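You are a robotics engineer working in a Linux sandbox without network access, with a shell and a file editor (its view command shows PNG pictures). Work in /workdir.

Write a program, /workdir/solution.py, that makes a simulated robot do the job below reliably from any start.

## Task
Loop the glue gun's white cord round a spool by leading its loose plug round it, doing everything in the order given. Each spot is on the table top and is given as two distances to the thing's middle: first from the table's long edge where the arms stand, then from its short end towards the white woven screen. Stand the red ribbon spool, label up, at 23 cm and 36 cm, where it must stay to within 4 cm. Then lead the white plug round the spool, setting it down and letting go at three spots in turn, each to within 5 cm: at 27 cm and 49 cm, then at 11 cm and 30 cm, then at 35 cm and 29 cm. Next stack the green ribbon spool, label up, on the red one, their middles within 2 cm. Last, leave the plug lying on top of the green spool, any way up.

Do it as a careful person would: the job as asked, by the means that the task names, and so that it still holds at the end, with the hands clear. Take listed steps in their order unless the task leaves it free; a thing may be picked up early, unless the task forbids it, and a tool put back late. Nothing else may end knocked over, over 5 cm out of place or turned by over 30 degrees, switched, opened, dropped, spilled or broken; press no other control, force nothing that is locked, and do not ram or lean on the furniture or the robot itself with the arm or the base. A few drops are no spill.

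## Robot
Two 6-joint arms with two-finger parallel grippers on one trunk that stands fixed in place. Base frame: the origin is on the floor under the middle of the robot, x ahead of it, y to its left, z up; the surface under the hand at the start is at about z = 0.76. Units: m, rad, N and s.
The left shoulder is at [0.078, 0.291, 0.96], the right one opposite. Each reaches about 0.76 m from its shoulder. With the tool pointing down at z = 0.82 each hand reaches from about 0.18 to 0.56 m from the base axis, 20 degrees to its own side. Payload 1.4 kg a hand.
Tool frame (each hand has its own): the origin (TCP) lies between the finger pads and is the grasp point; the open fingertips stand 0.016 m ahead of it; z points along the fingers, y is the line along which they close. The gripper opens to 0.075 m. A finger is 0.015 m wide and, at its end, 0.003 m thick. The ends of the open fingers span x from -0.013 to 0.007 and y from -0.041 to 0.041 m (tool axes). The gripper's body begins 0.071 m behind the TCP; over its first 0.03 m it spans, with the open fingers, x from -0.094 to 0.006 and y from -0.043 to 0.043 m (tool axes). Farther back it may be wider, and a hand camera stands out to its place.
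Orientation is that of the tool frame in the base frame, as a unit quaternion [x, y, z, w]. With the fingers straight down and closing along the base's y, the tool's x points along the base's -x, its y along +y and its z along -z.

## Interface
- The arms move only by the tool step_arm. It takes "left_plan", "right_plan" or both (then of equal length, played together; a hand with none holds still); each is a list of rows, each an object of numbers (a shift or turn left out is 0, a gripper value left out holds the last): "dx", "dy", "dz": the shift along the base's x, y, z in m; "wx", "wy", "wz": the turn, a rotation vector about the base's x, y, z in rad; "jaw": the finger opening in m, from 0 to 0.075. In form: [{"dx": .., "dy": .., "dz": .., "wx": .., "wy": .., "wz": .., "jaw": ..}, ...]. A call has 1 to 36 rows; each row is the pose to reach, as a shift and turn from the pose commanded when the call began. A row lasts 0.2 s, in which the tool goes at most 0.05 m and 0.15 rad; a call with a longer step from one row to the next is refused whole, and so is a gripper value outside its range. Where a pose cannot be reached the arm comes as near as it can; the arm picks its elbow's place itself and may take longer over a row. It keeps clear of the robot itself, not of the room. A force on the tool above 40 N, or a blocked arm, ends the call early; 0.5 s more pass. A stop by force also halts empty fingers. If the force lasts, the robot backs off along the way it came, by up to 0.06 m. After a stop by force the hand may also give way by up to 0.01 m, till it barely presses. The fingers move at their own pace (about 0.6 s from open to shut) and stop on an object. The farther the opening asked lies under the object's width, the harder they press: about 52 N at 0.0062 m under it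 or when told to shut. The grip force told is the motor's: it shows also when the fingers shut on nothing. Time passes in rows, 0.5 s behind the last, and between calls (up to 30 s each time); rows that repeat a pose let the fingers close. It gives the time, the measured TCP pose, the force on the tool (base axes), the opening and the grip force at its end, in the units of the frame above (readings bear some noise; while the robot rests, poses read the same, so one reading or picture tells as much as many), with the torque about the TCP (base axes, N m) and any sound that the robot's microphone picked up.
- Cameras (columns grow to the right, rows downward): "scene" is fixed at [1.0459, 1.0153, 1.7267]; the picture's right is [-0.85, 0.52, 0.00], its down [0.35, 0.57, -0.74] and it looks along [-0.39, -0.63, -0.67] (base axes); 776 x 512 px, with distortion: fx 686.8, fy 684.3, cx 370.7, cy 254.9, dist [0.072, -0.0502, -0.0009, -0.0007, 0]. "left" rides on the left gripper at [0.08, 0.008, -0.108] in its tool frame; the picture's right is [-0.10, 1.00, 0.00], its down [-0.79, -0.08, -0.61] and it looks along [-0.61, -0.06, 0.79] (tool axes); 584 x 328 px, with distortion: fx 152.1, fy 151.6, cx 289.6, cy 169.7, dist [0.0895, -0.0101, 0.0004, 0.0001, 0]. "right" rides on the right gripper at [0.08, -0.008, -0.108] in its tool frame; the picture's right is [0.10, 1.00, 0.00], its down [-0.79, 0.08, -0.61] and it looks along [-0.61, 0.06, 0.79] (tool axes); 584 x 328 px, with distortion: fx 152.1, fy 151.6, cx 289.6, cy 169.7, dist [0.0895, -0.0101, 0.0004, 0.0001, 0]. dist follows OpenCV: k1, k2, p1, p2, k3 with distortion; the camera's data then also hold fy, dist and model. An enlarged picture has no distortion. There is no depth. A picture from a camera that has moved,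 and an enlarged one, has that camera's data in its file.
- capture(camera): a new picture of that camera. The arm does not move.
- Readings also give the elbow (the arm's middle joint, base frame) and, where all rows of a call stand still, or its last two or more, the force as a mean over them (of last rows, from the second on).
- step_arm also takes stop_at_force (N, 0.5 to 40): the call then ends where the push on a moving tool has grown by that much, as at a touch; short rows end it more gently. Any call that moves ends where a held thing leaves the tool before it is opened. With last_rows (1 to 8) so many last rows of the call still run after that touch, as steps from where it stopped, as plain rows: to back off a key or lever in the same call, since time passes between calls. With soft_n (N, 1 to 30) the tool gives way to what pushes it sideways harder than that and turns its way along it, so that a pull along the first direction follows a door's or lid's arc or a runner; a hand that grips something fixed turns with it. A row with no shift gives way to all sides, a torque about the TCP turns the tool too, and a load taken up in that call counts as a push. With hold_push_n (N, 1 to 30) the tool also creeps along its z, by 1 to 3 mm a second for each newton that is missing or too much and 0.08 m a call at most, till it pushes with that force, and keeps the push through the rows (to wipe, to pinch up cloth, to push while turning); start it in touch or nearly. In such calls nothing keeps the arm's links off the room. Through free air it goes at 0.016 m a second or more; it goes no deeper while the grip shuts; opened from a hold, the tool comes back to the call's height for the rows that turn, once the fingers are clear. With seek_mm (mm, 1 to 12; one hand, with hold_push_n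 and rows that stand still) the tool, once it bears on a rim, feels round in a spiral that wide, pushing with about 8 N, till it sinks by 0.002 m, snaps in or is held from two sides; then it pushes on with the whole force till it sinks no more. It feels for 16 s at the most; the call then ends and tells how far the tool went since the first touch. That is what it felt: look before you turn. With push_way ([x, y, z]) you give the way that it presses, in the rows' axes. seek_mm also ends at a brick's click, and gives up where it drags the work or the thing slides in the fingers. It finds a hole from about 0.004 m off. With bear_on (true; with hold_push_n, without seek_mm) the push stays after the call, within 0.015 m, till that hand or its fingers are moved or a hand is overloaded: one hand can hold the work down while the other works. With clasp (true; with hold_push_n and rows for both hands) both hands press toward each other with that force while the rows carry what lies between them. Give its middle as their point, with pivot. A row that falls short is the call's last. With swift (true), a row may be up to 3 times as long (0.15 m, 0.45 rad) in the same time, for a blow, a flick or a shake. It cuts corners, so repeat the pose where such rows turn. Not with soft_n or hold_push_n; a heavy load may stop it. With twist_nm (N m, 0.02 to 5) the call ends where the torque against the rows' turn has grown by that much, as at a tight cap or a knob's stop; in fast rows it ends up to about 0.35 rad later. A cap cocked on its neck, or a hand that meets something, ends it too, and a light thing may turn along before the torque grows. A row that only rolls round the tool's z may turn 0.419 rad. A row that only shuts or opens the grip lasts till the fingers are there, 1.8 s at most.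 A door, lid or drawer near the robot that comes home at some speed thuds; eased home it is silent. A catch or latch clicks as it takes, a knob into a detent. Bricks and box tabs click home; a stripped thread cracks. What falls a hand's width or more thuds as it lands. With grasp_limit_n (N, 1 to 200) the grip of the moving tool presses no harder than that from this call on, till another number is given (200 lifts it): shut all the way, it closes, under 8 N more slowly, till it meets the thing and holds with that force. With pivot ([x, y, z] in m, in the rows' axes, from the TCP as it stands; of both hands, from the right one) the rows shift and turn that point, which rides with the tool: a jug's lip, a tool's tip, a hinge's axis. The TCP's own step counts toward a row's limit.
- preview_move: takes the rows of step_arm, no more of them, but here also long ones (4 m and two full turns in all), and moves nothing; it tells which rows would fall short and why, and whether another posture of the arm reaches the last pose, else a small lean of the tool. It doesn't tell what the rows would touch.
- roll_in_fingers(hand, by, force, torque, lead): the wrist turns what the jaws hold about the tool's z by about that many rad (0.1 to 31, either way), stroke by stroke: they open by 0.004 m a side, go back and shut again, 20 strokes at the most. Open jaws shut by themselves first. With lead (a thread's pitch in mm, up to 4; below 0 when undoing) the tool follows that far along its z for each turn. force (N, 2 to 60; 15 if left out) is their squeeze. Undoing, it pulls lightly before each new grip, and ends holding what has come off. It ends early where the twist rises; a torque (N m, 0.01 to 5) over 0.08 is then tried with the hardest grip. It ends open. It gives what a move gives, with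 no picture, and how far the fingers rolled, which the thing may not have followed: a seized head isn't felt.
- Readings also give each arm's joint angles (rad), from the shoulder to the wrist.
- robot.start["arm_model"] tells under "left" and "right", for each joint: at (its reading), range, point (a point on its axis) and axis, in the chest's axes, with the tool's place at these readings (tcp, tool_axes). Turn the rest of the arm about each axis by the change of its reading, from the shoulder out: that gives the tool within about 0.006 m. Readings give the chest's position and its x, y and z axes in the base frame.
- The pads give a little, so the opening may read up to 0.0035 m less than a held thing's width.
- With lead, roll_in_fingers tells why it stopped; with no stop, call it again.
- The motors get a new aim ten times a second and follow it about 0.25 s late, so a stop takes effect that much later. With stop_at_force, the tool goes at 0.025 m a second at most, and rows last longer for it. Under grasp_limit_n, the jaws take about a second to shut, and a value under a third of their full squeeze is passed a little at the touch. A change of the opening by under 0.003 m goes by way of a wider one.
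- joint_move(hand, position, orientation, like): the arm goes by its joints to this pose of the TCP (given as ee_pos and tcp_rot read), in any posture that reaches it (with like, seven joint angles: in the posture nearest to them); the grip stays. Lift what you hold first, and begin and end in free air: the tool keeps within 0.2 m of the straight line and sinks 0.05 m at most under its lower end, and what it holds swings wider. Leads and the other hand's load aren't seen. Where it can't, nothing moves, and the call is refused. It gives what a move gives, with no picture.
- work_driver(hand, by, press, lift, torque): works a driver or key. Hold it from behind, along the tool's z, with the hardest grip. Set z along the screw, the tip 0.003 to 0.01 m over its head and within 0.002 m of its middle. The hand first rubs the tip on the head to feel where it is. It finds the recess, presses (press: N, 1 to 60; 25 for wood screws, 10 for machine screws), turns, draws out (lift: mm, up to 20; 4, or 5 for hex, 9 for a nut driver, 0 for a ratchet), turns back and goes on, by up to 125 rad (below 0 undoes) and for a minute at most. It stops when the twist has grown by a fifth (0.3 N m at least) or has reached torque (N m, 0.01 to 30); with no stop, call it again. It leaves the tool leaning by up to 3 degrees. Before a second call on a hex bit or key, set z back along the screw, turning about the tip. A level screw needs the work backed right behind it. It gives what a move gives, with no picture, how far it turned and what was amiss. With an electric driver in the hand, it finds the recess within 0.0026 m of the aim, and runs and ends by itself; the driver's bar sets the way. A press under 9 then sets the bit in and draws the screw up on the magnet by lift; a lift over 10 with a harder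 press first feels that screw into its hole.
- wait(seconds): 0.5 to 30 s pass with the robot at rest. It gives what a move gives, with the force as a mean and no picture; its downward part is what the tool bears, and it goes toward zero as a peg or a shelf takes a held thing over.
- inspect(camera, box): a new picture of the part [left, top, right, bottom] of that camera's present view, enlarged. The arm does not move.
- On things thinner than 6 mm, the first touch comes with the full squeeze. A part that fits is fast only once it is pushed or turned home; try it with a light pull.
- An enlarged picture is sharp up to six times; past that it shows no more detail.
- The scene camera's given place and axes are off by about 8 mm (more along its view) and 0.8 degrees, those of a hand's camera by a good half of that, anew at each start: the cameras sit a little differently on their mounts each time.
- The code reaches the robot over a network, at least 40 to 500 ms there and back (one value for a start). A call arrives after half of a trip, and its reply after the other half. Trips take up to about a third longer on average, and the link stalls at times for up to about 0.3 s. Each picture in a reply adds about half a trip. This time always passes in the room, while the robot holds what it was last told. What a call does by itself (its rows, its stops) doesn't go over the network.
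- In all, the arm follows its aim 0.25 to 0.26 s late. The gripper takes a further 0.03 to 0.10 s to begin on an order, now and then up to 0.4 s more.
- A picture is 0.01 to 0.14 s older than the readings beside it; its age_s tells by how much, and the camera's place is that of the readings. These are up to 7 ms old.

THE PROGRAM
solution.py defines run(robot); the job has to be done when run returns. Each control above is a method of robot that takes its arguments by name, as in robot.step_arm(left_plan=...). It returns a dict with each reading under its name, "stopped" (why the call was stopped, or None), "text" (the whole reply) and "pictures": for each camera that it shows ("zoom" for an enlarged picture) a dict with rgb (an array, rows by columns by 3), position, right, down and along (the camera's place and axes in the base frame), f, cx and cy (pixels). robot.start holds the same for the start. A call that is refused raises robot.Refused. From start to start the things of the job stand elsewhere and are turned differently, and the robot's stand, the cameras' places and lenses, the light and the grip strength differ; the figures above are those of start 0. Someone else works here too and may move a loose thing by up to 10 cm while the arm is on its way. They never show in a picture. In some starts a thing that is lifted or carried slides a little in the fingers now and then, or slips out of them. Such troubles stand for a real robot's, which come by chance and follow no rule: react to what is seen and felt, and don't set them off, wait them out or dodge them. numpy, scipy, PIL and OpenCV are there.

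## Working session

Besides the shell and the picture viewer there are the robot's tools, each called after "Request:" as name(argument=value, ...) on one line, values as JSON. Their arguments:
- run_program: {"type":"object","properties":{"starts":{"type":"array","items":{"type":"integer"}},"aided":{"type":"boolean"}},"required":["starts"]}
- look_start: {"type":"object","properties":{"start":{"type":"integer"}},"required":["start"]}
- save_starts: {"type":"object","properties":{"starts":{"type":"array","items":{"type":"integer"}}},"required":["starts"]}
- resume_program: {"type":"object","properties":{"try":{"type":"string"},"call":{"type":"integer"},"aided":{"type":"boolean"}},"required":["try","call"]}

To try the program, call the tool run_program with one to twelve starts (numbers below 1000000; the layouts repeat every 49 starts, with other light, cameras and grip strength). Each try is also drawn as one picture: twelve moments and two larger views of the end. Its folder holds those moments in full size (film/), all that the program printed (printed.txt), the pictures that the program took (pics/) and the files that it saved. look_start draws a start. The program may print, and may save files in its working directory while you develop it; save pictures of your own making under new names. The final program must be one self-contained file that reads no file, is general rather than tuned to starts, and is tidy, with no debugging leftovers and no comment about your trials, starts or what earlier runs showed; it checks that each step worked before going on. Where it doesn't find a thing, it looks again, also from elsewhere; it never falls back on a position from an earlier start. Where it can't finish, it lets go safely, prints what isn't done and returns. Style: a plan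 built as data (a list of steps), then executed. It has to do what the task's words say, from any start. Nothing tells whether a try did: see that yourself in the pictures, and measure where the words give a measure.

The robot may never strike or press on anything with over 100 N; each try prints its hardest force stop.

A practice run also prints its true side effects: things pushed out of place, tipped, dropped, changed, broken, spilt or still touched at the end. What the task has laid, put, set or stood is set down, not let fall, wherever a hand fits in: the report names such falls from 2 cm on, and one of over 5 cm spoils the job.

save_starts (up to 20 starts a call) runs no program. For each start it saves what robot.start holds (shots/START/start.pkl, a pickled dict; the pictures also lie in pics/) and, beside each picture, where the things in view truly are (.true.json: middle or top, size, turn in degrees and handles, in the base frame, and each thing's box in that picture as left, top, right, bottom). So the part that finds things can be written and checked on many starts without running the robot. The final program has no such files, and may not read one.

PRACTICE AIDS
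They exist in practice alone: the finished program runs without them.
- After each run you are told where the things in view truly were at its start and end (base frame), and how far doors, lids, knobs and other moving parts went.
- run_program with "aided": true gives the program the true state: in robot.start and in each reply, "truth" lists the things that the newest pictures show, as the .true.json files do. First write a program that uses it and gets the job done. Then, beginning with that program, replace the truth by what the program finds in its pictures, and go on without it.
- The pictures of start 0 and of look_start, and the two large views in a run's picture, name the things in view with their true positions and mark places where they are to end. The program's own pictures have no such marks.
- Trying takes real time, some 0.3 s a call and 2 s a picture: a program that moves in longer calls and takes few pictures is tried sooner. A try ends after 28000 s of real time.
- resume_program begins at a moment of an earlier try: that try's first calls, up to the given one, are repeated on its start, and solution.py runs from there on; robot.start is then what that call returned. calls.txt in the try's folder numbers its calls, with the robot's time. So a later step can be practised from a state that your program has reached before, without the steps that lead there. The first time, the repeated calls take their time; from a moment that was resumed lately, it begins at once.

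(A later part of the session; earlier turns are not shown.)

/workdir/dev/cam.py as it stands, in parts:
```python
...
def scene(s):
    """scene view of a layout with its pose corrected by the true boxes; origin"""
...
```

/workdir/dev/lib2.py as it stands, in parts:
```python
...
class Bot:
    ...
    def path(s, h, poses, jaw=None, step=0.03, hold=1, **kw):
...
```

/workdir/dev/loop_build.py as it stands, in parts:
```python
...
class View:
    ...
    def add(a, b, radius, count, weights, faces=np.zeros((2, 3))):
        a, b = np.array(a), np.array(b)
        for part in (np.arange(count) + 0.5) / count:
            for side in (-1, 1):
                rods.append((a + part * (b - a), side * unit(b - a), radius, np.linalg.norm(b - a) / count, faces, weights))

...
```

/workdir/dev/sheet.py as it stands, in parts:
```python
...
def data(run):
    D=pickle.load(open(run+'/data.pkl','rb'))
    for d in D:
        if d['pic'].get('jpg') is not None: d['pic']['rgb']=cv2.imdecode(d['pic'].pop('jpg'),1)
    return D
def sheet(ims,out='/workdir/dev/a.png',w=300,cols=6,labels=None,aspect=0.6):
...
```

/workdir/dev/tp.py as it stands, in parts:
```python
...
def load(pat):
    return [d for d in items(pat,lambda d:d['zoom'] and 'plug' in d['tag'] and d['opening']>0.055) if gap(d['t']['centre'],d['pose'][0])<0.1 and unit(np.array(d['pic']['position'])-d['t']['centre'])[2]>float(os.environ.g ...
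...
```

View /workdir/dev/b.png

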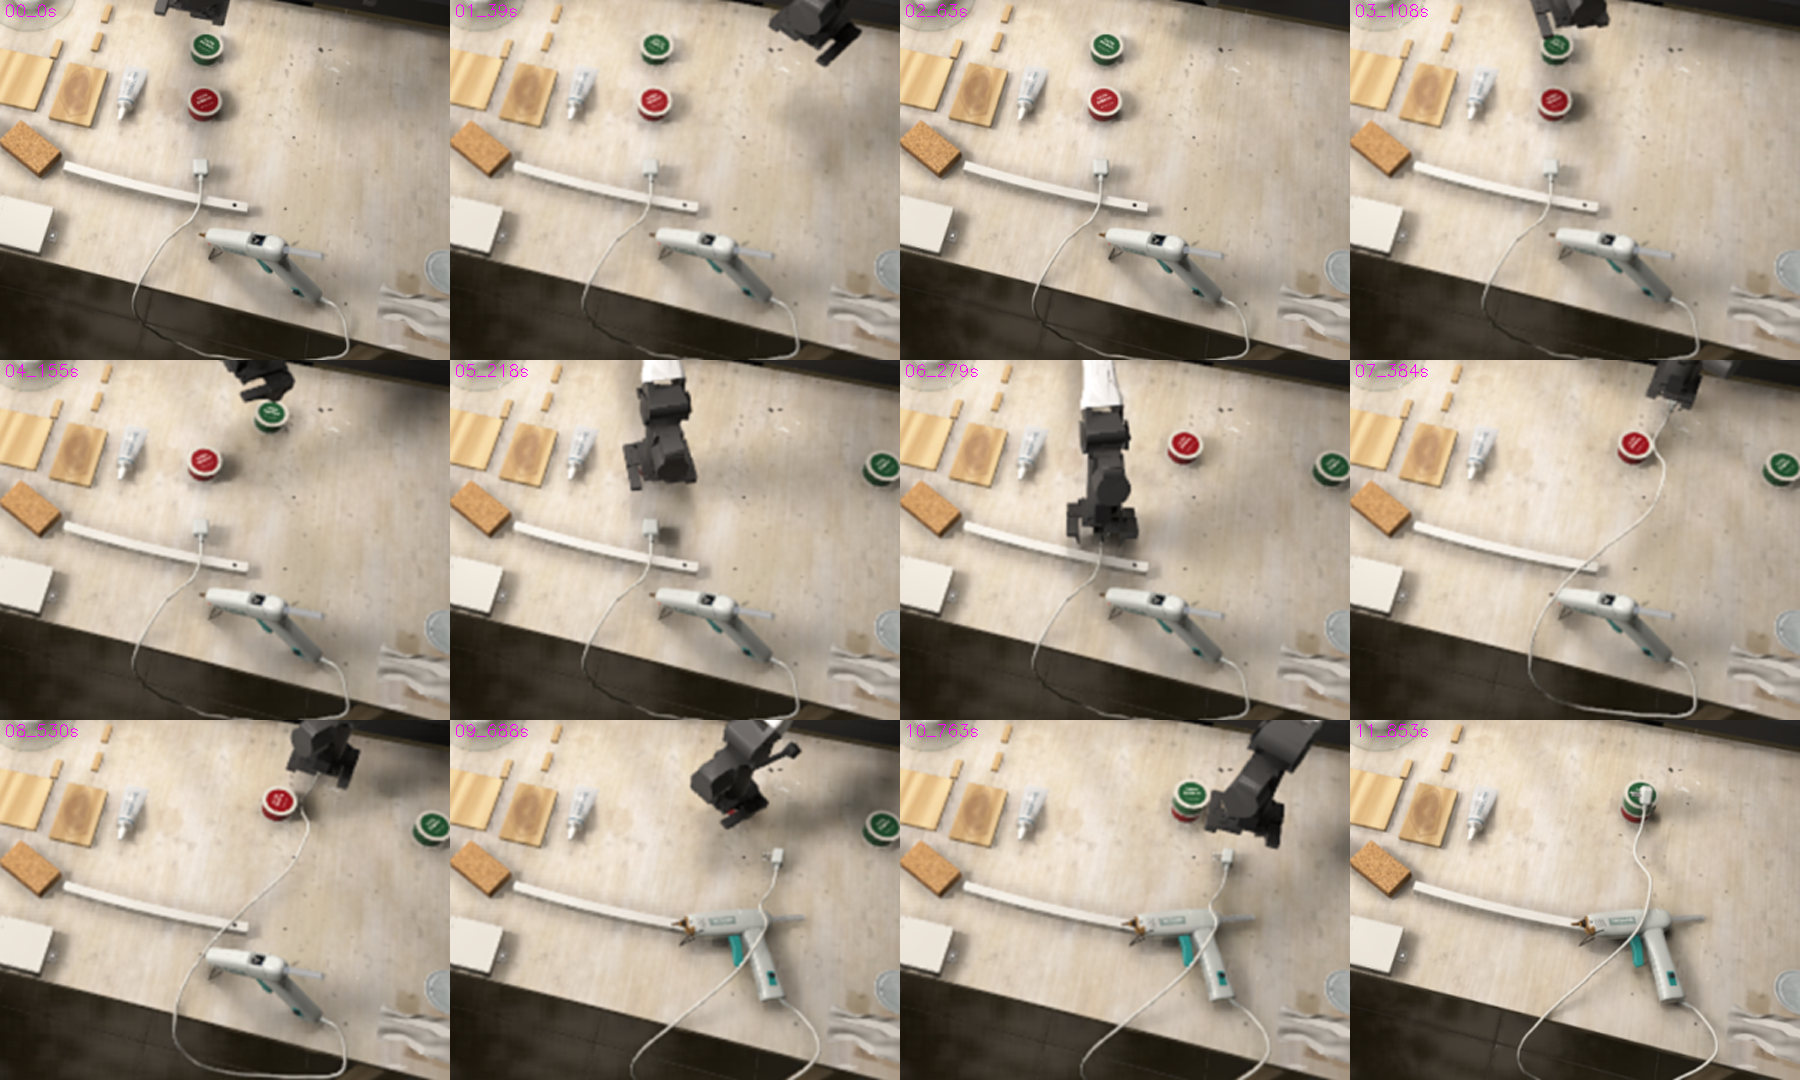

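```bash
cd /workdir && ls runs/057_start820025/pics | head -8; cat runs/057_start820025/pics/000_scene.json | head -c 600; echo; cat > dev/gun.py <<'EOF'
import glob,cv2,json,sys,numpy as np
ORG={}
for l in range(49):
    f=glob.glob(f'/workdir/shots/{l}/**/*scene*.true.json',recursive=True)
    T=json.load(open(f[0])); T=T if isinstance(T,list) else T.get('things',T)
    e=[t for t in T if t['name']=='craft table far end']; ORG[l]=np.r_[np.array(e[0]['top'][:2])+[-0.12,-0.14],0.76]
out=[]
for r in sum([sorted(glob.glob(f'/workdir/runs/{a}_*')) for a in sys.argv[1:]],[]):
    F=sorted(glob.glob(r+'/film/*.png')); J=sorted(glob.glob(r+'/pics/*scene.json'))
    if not F or not J: continue
    c=json.load(open(J[0])); l=int(r.split('start')[1])%49
    d=ORG[l]+[0.39,0,0.07]-np.array(c['position']); z=d@c['along']; u=np.array([d@c['right']/z*c['f']+c['cx'],d@c['down']/z*c['f']+c['cy']])*400/512+[17,0]
    x,y=u.astype(int)+100; a,b=[np.pad(cv2.imread(f),((100,100),(100,100),(0,0)))[y-45:y+45,x-55:x+55] for f in (F[0],F[-1])]
    g=lambda i:cv2.medianBlur(i,5).astype(float)
    out.append((float((abs(g(a)-g(b)).max(2)>25).mean()),r.split('/')[-1],l,a,b))
out.sort(key=lambda o:-o[0]); print(len(out),[(round(o[0],3),o[1],o[2]) for o in out[:18]])
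o=[]
for s,n,l,a,b in out[:18]:
    im=cv2.resize(np.hstack([a,b]),None,fx=1.4,fy=1.4); cv2.putText(im,f'{n} L{l}',(3,12),0,0.42,(255,0,255),1); o.append(im)
while len(o)%6:o.append(o[0]*0)
cv2.imwrite('/workdir/dev/b.png',np.vstack([np.hstack(o[i:i+6]) for i in range(0,len(o),6)]))
EOF
python3 dev/gun.py 032 033 034 035 038 039 040 042 043 044 045 046 049 050 051 057
```

```text
000_left.json
000_left.png
000_right.json
000_right.png
000_scene.json
000_scene.png
006_zoom.json
006_zoom.png
{"position": [1.1668, -0.096, 1.9373], "right": [-0.2402, 0.9707, 0.0], "down": [0.8453, 0.2091, -0.4917], "along": [-0.4773, -0.1181, -0.8708], "f": 562.9, "cx": 370.7, "cy": 254.9, "fy": 560.8, "dist": [0.072, -0.0502, -0.0009, -0.0007, 0], "model": "radial", "age_s": 0.049}
170 [(0.591, '057_start820025', 10), (0.58, '034_start45678', 10), (0.457, '046_start810111', 43), (0.147, '040_start800017', 43), (0.129, '050_start820009', 43), (0.094, '046_start810013', 43), (0.092, '035_start441043', 43), (0.088, '032_start302', 8), (0.08, '045_start810013', 43), (0.078, '032_start325', 31), (0.078, '038_start600001', 45), (0.072, '057_start820016', 1), (0.071, '040_start800045', 22), (0.07, '039_start700045', 31), (0.068, '051_start820032', 17), (0.067, '039_start600007', 2), (0.066, '051_start820027', 12), (0.066, '046_start800066', 43)]
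```

View /workdir/dev/b.png

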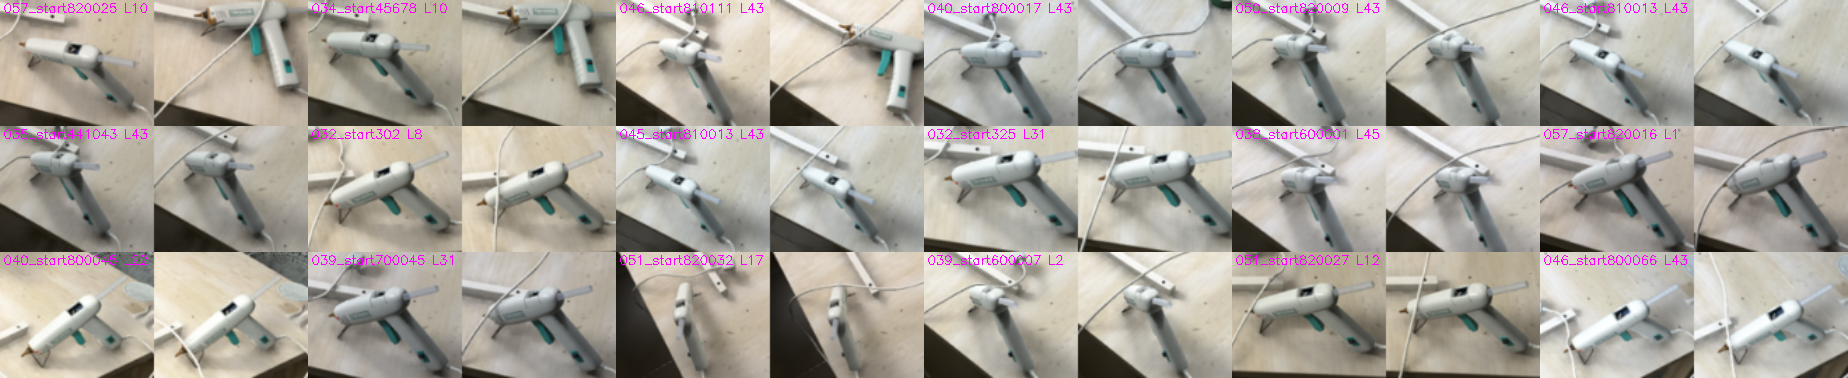

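```bash
cd /workdir && cat > dev/gun2.py <<'EOF'
import sys; sys.path.insert(0,'/workdir/dev')
from sheet import *
ims=[];L=[]
for r in sys.argv[1:]:
    D=[d for d in data('/workdir/runs/'+r) if d['cam']=='scene' and d['zoom']]
    D=D[1:9]; ims+=[d['pic']['rgb'] for d in D]+[np.zeros((9,9,3))]*(8-len(D)); L+=[r[4:]+' '+d['tag']+' c%d'%d['n'] for d in D]+['']*(8-len(D))
sheet(ims,out='/workdir/dev/b.png',w=400,cols=4,labels=L,aspect=0.66)
EOF
python3 dev/gun2.py 034_start45678 046_start810111; for r in 034_start45678 046_start810111; do echo == $r; awk '/STEP lead the plug to the second/,/STEP stack/' runs/$r/log.txt | grep -E "STEP|WAY|^s[23]|miss \[|  opening" | cut -c1-110 | head -44; done; ls -d runs/0[345]* | python3 -c "
import sys
print([r.strip()[5:] for r in sys.stdin if int(r.split('start')[1])%49 in (10,)])"
```

```text
== 034_start45678
STEP lead the plug to the second spot call 160
  opening 0.0462 [ 0.0009 -0.0008  0.0004] level 0.0001
   WAY 0 r [  7.2 -13.6  20.7] off [-0.1  0.  -0.1] 0 0.0462
   WAY 1 r [ -9.  -10.3  20.3] off [-0.1 -0.1  0.2] 1 0.0462
   WAY 2 r [-17.4   5.9  18.7] off [-0.2  0.1 -0.1] 0 0.0462
   WAY 3 r [-13.4   4.8  15.9] off [-0.1  0.  -0.4] 0 0.0462
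   WAY 4 r [-13.1   4.6   5.1] off [ 0.  -0.2 -0.6] 0 0.0462
s2.h plug [-10.5   4.1   1.9] 28.0 66 [ 1.2 -1.   1.7] [-2.  27.9  1.7] call 195 t 304.6
  miss [-0.0181 -0.0086 -0.    ]
s2 plug [-10.6   4.1   1.8] 88.0 90 [ 1.2 -1.   1.7] [-2.  27.9  1.7] call 205 t 323.4
STEP lead the plug to the third spot call 205
  opening 0.04 [ 0.0027 -0.0006  0.0032] level 0.0006
   WAY 0 l [-10.    4.1  22.9] off [-0.1 -0.1 -0.3] 1 0.04
   WAY 1 l [-12.3   6.3  23.4] off [-0.3  0.1 -0.8] 1 0.04
   WAY 2 l [-1.8 14.7 21.5] off [ 0.5 -0.2 -0.9] 1 0.04
   WAY 3 l [13.   9.7 15.5] off [ 0.2  0.1 -1. ] 1 0.04
   WAY 4 l [13.   8.   6.5] off [-0.6  0.1 -1.9] 1 0.04
s3.h plug [11.3  8.7  2. ] 79.0 90 [ 1.2 -1.   1.7] [-2.  27.9  1.7] call 247 t 396.0
  miss [-0.0353 -0.0012 -0.    ]
  opening 0.0398 [-0.0003  0.0013  0.0003] level -0.0009
   WAY 0 l [15.4  7.   5.5] off [ 0.3 -0.1 -0.3] 1 0.0398
   WAY 1 l [8.1 7.7 4.9] off [ 0.3 -0.2 -0.3] 2 0.0398
   WAY 2 l [10.2  7.3  6.2] off [-0.   0.2 -1.6] 1 0.0398
s3.h plug [9.6 7.7 1.5] 28.0 89 [ 1.2 -1.   1.7] [-2.  27.9  1.7] call 292 t 466.3
  miss [ 0.0187 -0.0052 -0.    ]
s3 plug [9.7 7.5 1.6] 11.0 76 [ 1.2 -1.   1.7] [-2.  27.9  1.7] call 302 t 483.2
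STEP stack the green spool on the red one call 302
== 046_start810111
STEP lead the plug to the second spot call 174
  opening 0.035 [-0.0004  0.0003 -0.0022] level 0.005
   WAY 0 r [  3.9 -12.4  20.3] off [0.2 0.2 0.7] 1 0.035
   WAY 1 r [-11.3  -8.3  20. ] off [-0.2  0.1  0.5] 1 0.035
   WAY 2 r [-18.    8.8  18.7] off [-0.1  0.2 -0.2] 0 0.035
   WAY 3 r [-13.7   7.3  14.4] off [0.  0.1 1.1] 1 0.035
   WAY 4 r [-13.6   7.    5.2] off [ 0.2 -0.1 -0.7] 1 0.035
s2.h plug [-13.9   7.3   2.1] 50.0 33 [-0.9  1.8  1.7] [ 0.7 26.7  1.7] call 206 t 345.8
  miss [ 0.0118 -0.0053 -0.    ]
s2 plug [-13.9   7.3   2.1] 50.0 34 [-0.9  1.8  1.7] [ 0.7 26.7  1.7] call 216 t 368.2
STEP lead the plug to the third spot call 216
  opening 0.0335 [-0.0081  0.0075 -0.0041] level 0.003
   WAY 0 l [-13.8   8.1  22.4] off [0.  0.  0.1] 1 0.0335
   WAY 1 l [-13.4   8.8  22.3] off [0.3 0.  0.2] 0 0.0335
   WAY 2 l [-1.2 15.5 20.6] off [ 0.2  0.1 -0.1] 0 0.0335
   WAY 3 l [12.6  9.6 15. ] off [-0.2 -0.2 -0.4] 1 0.0335
   WAY 4 l [11.2  7.8  4. ] off [-0.1 -0.2  0.5] 1 0.0335
s3.h plug [11.6  6.4  2. ] 33.0 31 [-0.9  1.8  1.7] [ 0.7 26.7  1.7] call 263 t 446.2
  miss [-0.0165 -0.0026 -0.    ]
s3 plug [11.6  6.4  1.9] 34.0 56 [-0.9  1.8  1.7] [ 0.7 26.7  1.7] call 273 t 469.9
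STEP stack the green spool on the red one call 273
['031_start10', '033_start45678', '034_start45678', '039_start700024', '040_start800033', '044_start800033', '046_start800033', '052_start10', '057_start820025']
```

View /workdir/dev/b.png

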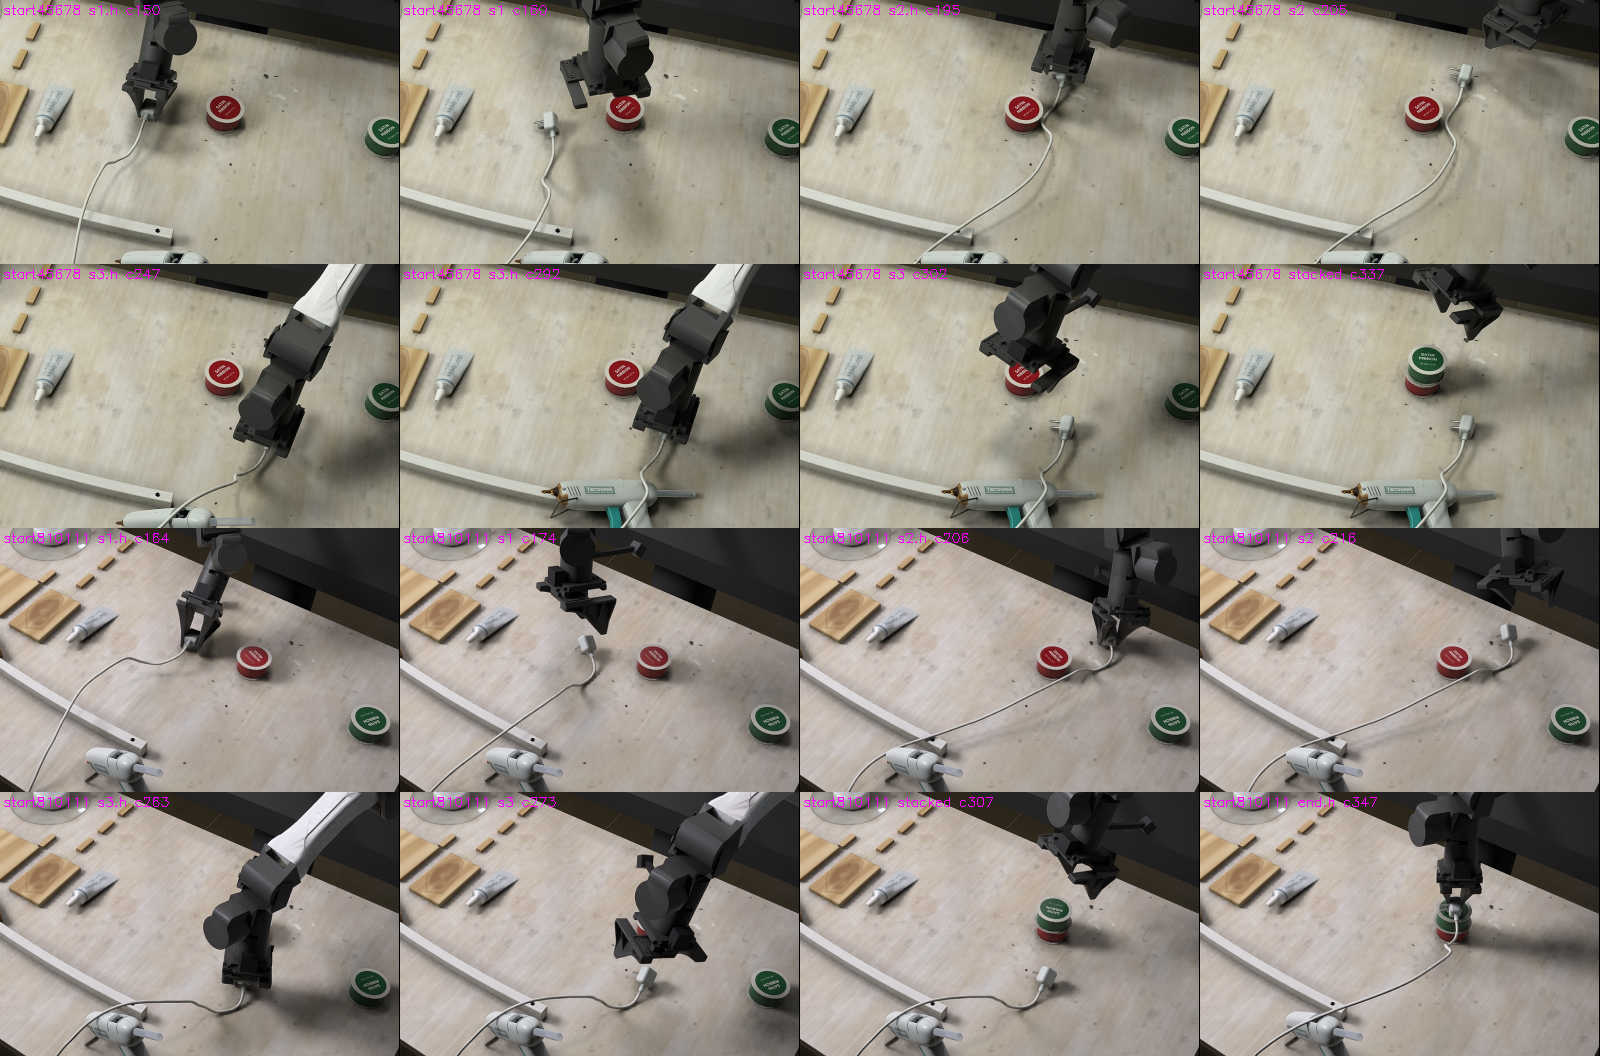

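```bash
cd /workdir && cat > dev/gun3.py <<'EOF'
import sys; sys.path.insert(0,'/workdir/dev')
from sheet import *
import glob,json
HD={}
for l in range(49):
    f=glob.glob(f'/workdir/shots/{l}/**/*scene*.true.json',recursive=True)
    T=json.load(open(f[0])); T=T if isinstance(T,list) else T.get('things',T)
    p=[t for t in T if t['name']=='glue gun plug'][0]; e=[t for t in T if t['name']=='craft table far end'][0]
    HD[l]=(round((p['yaw']+270)%360-180),round(100*(p['centre'][0]-e['top'][0]+0.12)))
R=sorted(sum([glob.glob(f'/workdir/runs/{a}_*') for a in sys.argv[1:]],[]),key=lambda r:HD[int(r.split('start')[1])%49])
ims=[];L=[];seen=set()
for r in R:
    l=int(r.split('start')[1])%49
    if not -50<HD[l][0]<115 or l in seen: continue
    seen.add(l)
    D=pickle.load(open(r+'/data.pkl','rb'))
    for t in ('s2','s3'):
        d=[d for d in D if d['cam']=='scene' and d['tag']==t]
        ims.append(cv2.imdecode(d[-1]['pic']['jpg'],1) if d else np.zeros((9,9,3))); L.append(f'L{l} {HD[l]} {t}')
sheet(ims,out='/workdir/dev/b.png',w=300,cols=6,labels=L,aspect=0.66)
EOF
python3 dev/gun3.py 049 050 046 040
```

```text
Traceback (most recent call last):
  File "/workdir/dev/gun3.py", line 16, in <module>
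    D=pickle.load(open(r+'/data.pkl','rb'))
                  ~~~~^^^^^^^^^^^^^^^^^^^^
FileNotFoundError: [Errno 2] No such file or directory: '/workdir/runs/040_start800037/data.pkl'
```

View /workdir/dev/b.png

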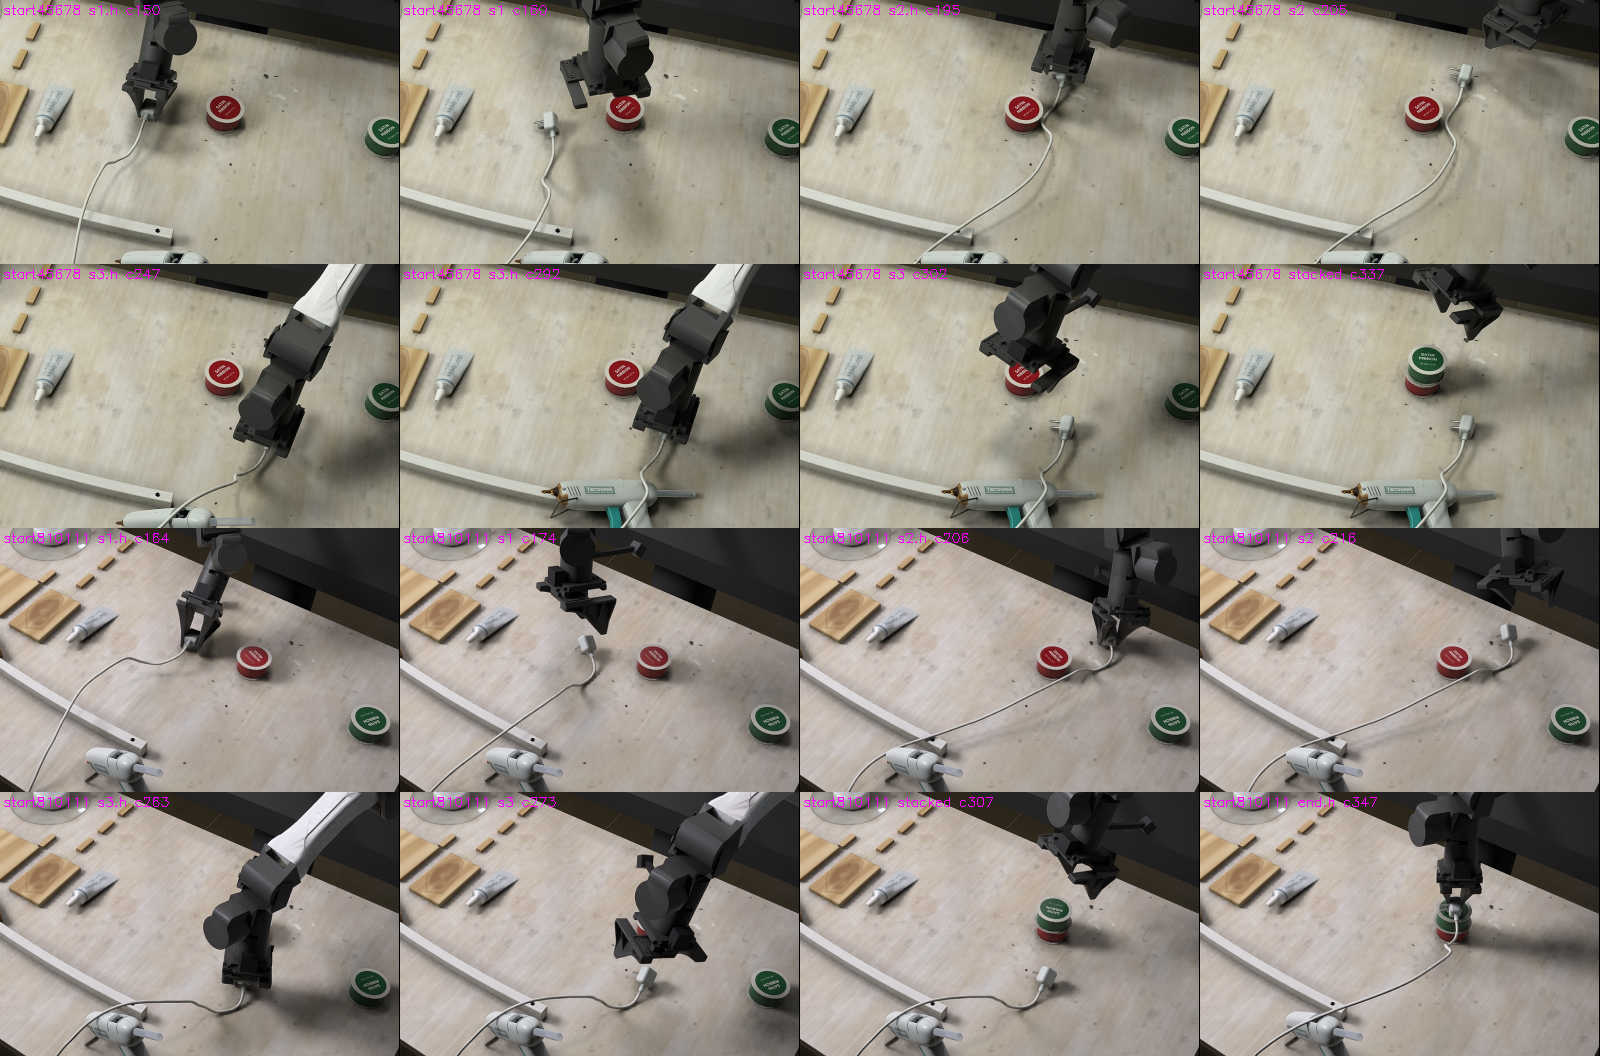

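```bash
cd /workdir && sed -i "s/if not -50<HD\[l\]\[0\]<115 or l in seen: continue/if not -50<HD[l][0]<115 or l in seen or not glob.glob(r+'\/data.pkl'): continue/" dev/gun3.py && python3 dev/gun3.py 049 050 046 045 039 038
```

```text
(no output)
```

View /workdir/dev/b.png

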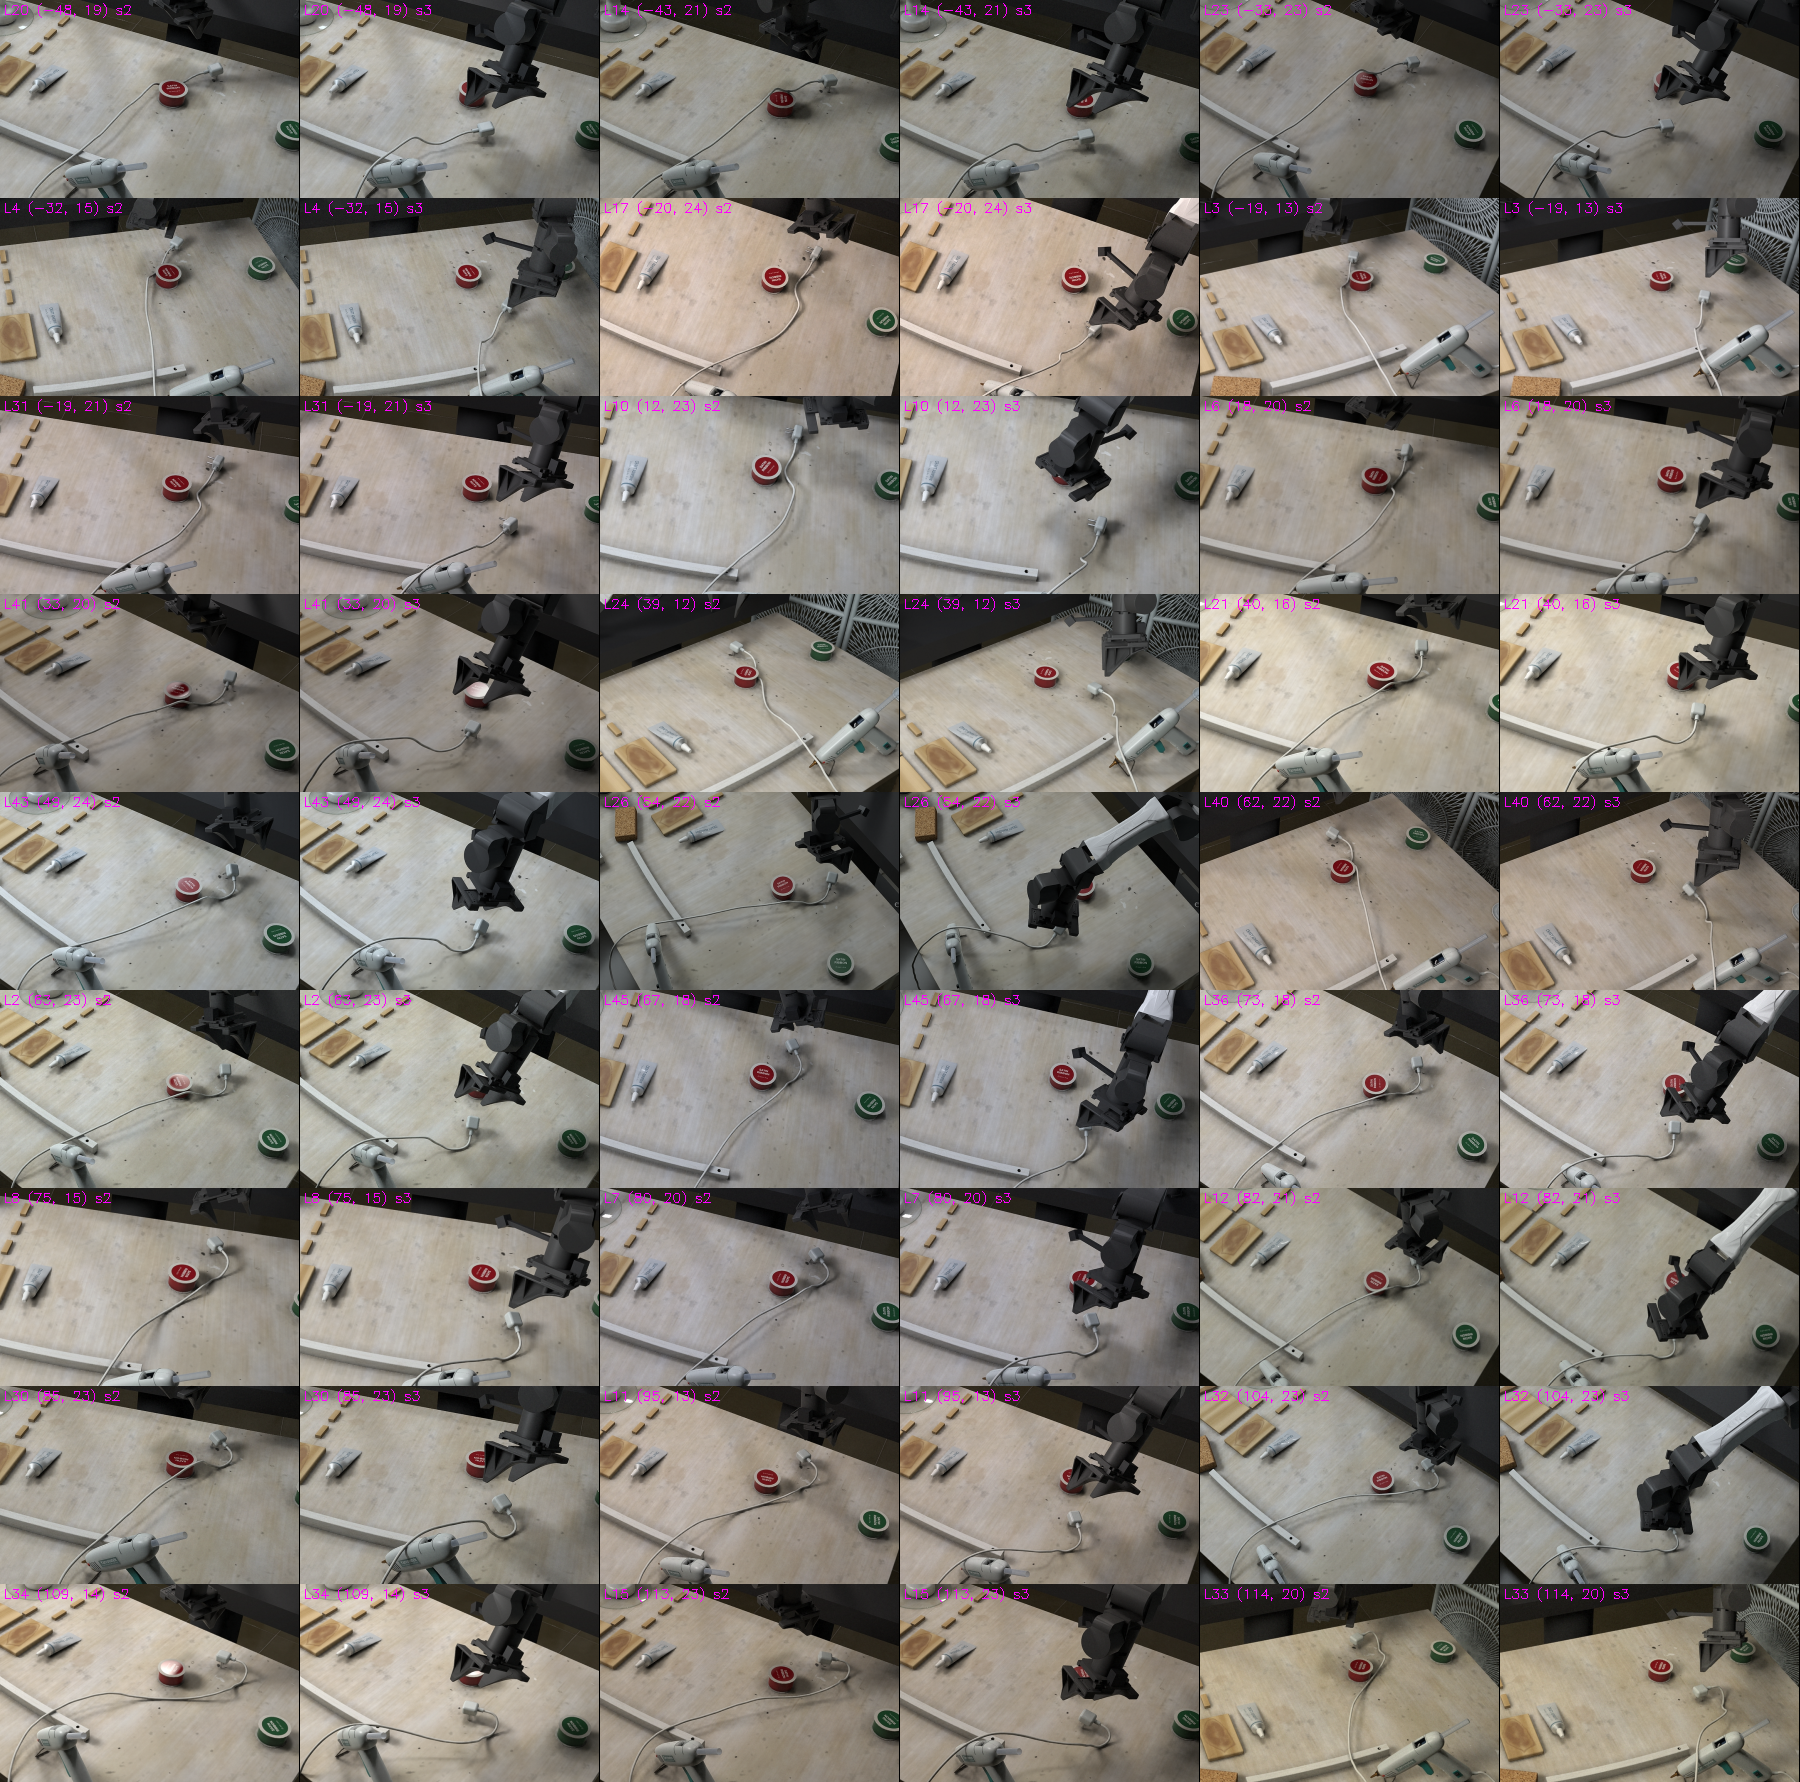

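```bash
cd /workdir && cmp solution.py solution_v43.py && echo same && wc -l solution.py && ls && ls src dev | head -100
```

```text
same
1453 solution.py
build.sh
dev
final.py
pics
runs
shots
solution.py
solution_v30.py
solution_v38.py
solution_v39.py
solution_v42.py
solution_v43.py
src
src_v20
src_v24
src_v26
src_v29
src_v32
src_v33
src_v35
src_v39
src_v40
src_v41
src_v42
start0
sur
dev:
a.png
b.png
bench.pkl
bias.py
br2.py
brief.py
c_plug_old.py
cal.py
cal2.py
cam.py
cand.pkl
cand.py
cord.py
cross.py
cross2.py
drv.py
ed.py
el0.py
el1.py
el2.py
elbase.pkl
elset.pkl
exp1.py
exp2.py
exp3.py
exp4.py
exp5.py
exp6.py
exp7.py
far.py
far2.py
fd.py
feat.pkl
feat.py
fits.py
fp.py
fs.py
g1.py
g2.py
gr.py
gun.py
gun2.py
gun3.py
gz.py
h1.py
h2.py
h3.py
hang.out
hang.py
hang2.py
ih.py
ih2.pkl
ih2.py
ihset.pkl
ihset.py
kin.py
lay.py
lay2.py
lay3.py
lay4.py
lay5.py
lay6.py
learn.py
lib0.py
lib1.py
lib2.py
loop1.py
loop2.py
loop_build.py
m0.png
m1.png
m2.png
m2.py
m3.png
mean.py
mk.py
mont.py
off.py
off2.py
old18.py
pb.py
pb2.py
ph.py
pinplan.py
pk.py
plugset.py
probe.py
ps.py
push.py
reach.py
rec.py
ref.pkl
resume.py
room.py
room2.py
s0_left.png
s0_right.png
s0_scene.png
s1.py
```

```bash
cd /workdir && grep -n "^class \|^def \|^    def \|^[A-Z_]* = " solution.py
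```

```text
10:UP = np.array([0.0, 0.0, 1.0])
11:FLAT = np.array([1.0, 1.0, 0.0])
12:TABLE_Z = 0.76
13:TRAVEL_Z = 0.895  # the hand's lowest point stays above this between places
18:OTHER_COLOUR = {"red": "green", "green": "red"}
21:OPEN = 0.075
22:FINGERTIP = np.array([0.007, 0.0, 0.016])
25:def unit(v):
29:def gap(a, b):
34:def gap_to_way(point, start, end):
39:def angle_between(a, b):
43:def grid(*values):
48:def at_height(point, z):
52:def wrap(angle):
56:def heading(v):
60:def turn_z(angle):
66:class View:
69:    def __init__(self, picture, shift=0.0):
79:    def hide(self, solids):
84:    def project(self, points):
94:    def nearest(self, point, guess, doubt, depth_doubt=np.inf):
100:    def sample(self, points):
106:    def from_above(self, centre, half, step):
113:def blur(image, sigma):
117:def correlate(image, kernel):
121:def table_colour(view):
129:def find_edge(points, weight, inward, spread=0.2):
148:def table_edge(view, inward, centre, half):
165:def colour_share(rgb, white, colour):
173:def ring(inner, outer):
181:def ring_angles(kernel):
187:def spot_spool(view, colour, centre, half):
197:def edge_tensor(rgb, sigma, floor):
207:def ribbon_band(eye, scale, step):
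217:def measure_spool(view, colour, guess):
240:def label_hidden(view, colour, top):
248:def measure_foot(view, colour, guess):
261:def camera_shift(view, pos, rot, opening):
294:PLUG_CLEAR = 0.32  # a score that is worth another look from near by, if the other side shows nothing
301:def plug_rods():
305:    def add(a, b, radius, count, weights, faces=np.zeros((2, 3))):
324:def plug_marks():
335:RODS = plug_rods()
336:MARKS = plug_marks()
339:def plug_extent(rot, way):
344:def plug_height(rot, level):
350:def plug_outline(centre, rot, eye):
366:class EdgeMap:
371:    def __init__(self, view, centre, half):
397:    def pixels(self, points):
401:    def lines(self, points, ways):
407:    def factors(angle):
411:    def outline(self, centre, rot):
418:    def match(self, centre, rot, soft=False):
432:    def scan(self, centre, rots, within):
448:def refine_plug(edges, plug, level, stages):
450:    def score(centres, rots, soft=False):
466:def best_apart(plugs, count):
475:def find_plug(view, guess, within, level):
496:def track_plug(view, plug, within, level):
504:def agreed_plug(views, found, level, rim):
532:ROW_KEYS = ("dx", "dy", "dz", "wx", "wy", "wz")
533:HAND_BALLS = np.array([(0, 0, 0), (-0.015, 0, -0.04), (-0.07, 0, -0.08), (-0.015, 0, -0.08), (-0.044, 0, -0.12),
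535:BALLS = np.array([0.03, 0.045, 0.08, 0.065, 0.045, 0.02, 0.03, 0.045, 0.05, 0.04, 0.04])
538:def outside(a, b):
543:def tool_rotation(bearing, pitch, yaw, roll):
550:def hand_outline(opening):
562:def hand_solids(opening):
573:class Reach:
576:    def __init__(self, model, chest):
589:    def wrist_angles(self, pos, rot):
599:    def joints(self, pos, rot):
611:    def spare(self, pos, rot):
618:    def ease(self, pos, rot, spare):
629:    def between(self, pos, rot, step):
638:    def balls(self, pos, rot):
649:    def room(self, pos, rot):
656:    def facing(self, pos, pitch=0.0, roll=0.0):
662:class Hand:
665:    def __init__(self, link, name):
675:    def pose(self):
679:    def correct(self, error):
684:    def opening(self):
687:    def send(self, rows, **options):
703:    def way(self, poses, step, spare=0.008):
707:    def follow(self, poses, step=0.015, jaw=None, spare=0.008):
722:    def error(self, pos, rot):
726:    def shift(self, by, step=0.01):
729:    def settle(self, pos, rot, tolerance=(0.003, 0.003, 0.003), tries=4):
741:    def travel(self, pos, rot, jaw=None):
758:    def play(self):
762:    def touch_down(self, level, doubt, press=0.008):
775:    def set_jaw(self, opening, force=None):
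778:    def look(self, point=None, radius=None):
795:class Link:
798:    def __init__(self, robot):
801:    def enlarge(self, camera, lens, point, radius):
817:PIN_TIP_WIDTH = 0.044  # a wider grip has caught the tip of one pin, and is taken again a little higher
818:STACK_Z = TABLE_Z + 2 * SPOOL_HEIGHT
822:class Unfinished(Exception):
826:def clearance(pos, rot, obstacles):
837:def strain(hand, pos, rot, obstacles):
845:def back_off(rot):
850:class Workplace:
853:    def __init__(self, robot):
859:    def mistrust(self, hand, rot):
863:    def spot(self, from_edge, from_end, height=0.0):
866:    def obstacles(self, but=None):
872:    def nearer_hand(self, point):
875:    def park(self, hand):
880:    def take_turn(self, hand):
885:    def clear_hands(self):
893:    def overlook(self, hand, point, side=0.0, unlike=None):
907:    def check_cameras(self):
917:    def measure_edge(self, hand, inward, places):
933:    def measure_table(self):
945:class SpoolWork(Workplace):
948:    def search_views(self):
958:    def search_spool(self, colour):
970:    def see_spool(self, hand, colour, wide=False):
983:    def study_spool(self, hand, colour):
993:    def match_hands(self, colour):
1004:    def plan_spool(self, colour, goal):
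1022:    def hover_over(self, hand, colour, rot):
1030:    def take_spool(self, hand, colour, rot):
1036:    def grip_spool(self, hand, colour, rot):
1068:    def carry_spool(self, hand, colour, goal, put, base=None):
1096:    def stand_spool(self, colour, spot, tolerance):
1115:    def stack_offset(self, hand):
1132:    def stack_spools(self, spot, aside):
1156:class Job(SpoolWork):
1159:    def __init__(self, robot):
1164:    def plug_level(self):
1167:    def locate_plug(self, hand, guess, within):
1191:    def search_plug(self, hand=None):
1204:    def find_things(self):
1210:    def plug_grip(self):
1217:    def plug_way(self, places):
1223:    def plan_carry(self, hand, places, turns):
1251:    def choose_carry(self, places, turns):
1264:    def follow_plug(self, hand, within, doubt):
1273:    def grip_plug(self, hand, rot):
1313:    def let_go(self, hand):
1320:    def pass_over(self, hand, pose):
1326:    def carry_plug(self, carry, places, relative=False):
1350:    def lead_plug(self, spot, route):
1370:    def plug_on_top(self, within):
1374:    def plug_stays(self, hand, within):
1385:    def lay_plug(self, spot, aside, rest):
1422:PLUG_SPOTS = [(0.27, 0.49), (0.11, 0.30), (0.35, 0.29)]
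1423:PLAN = [
1442:def run(robot):
```

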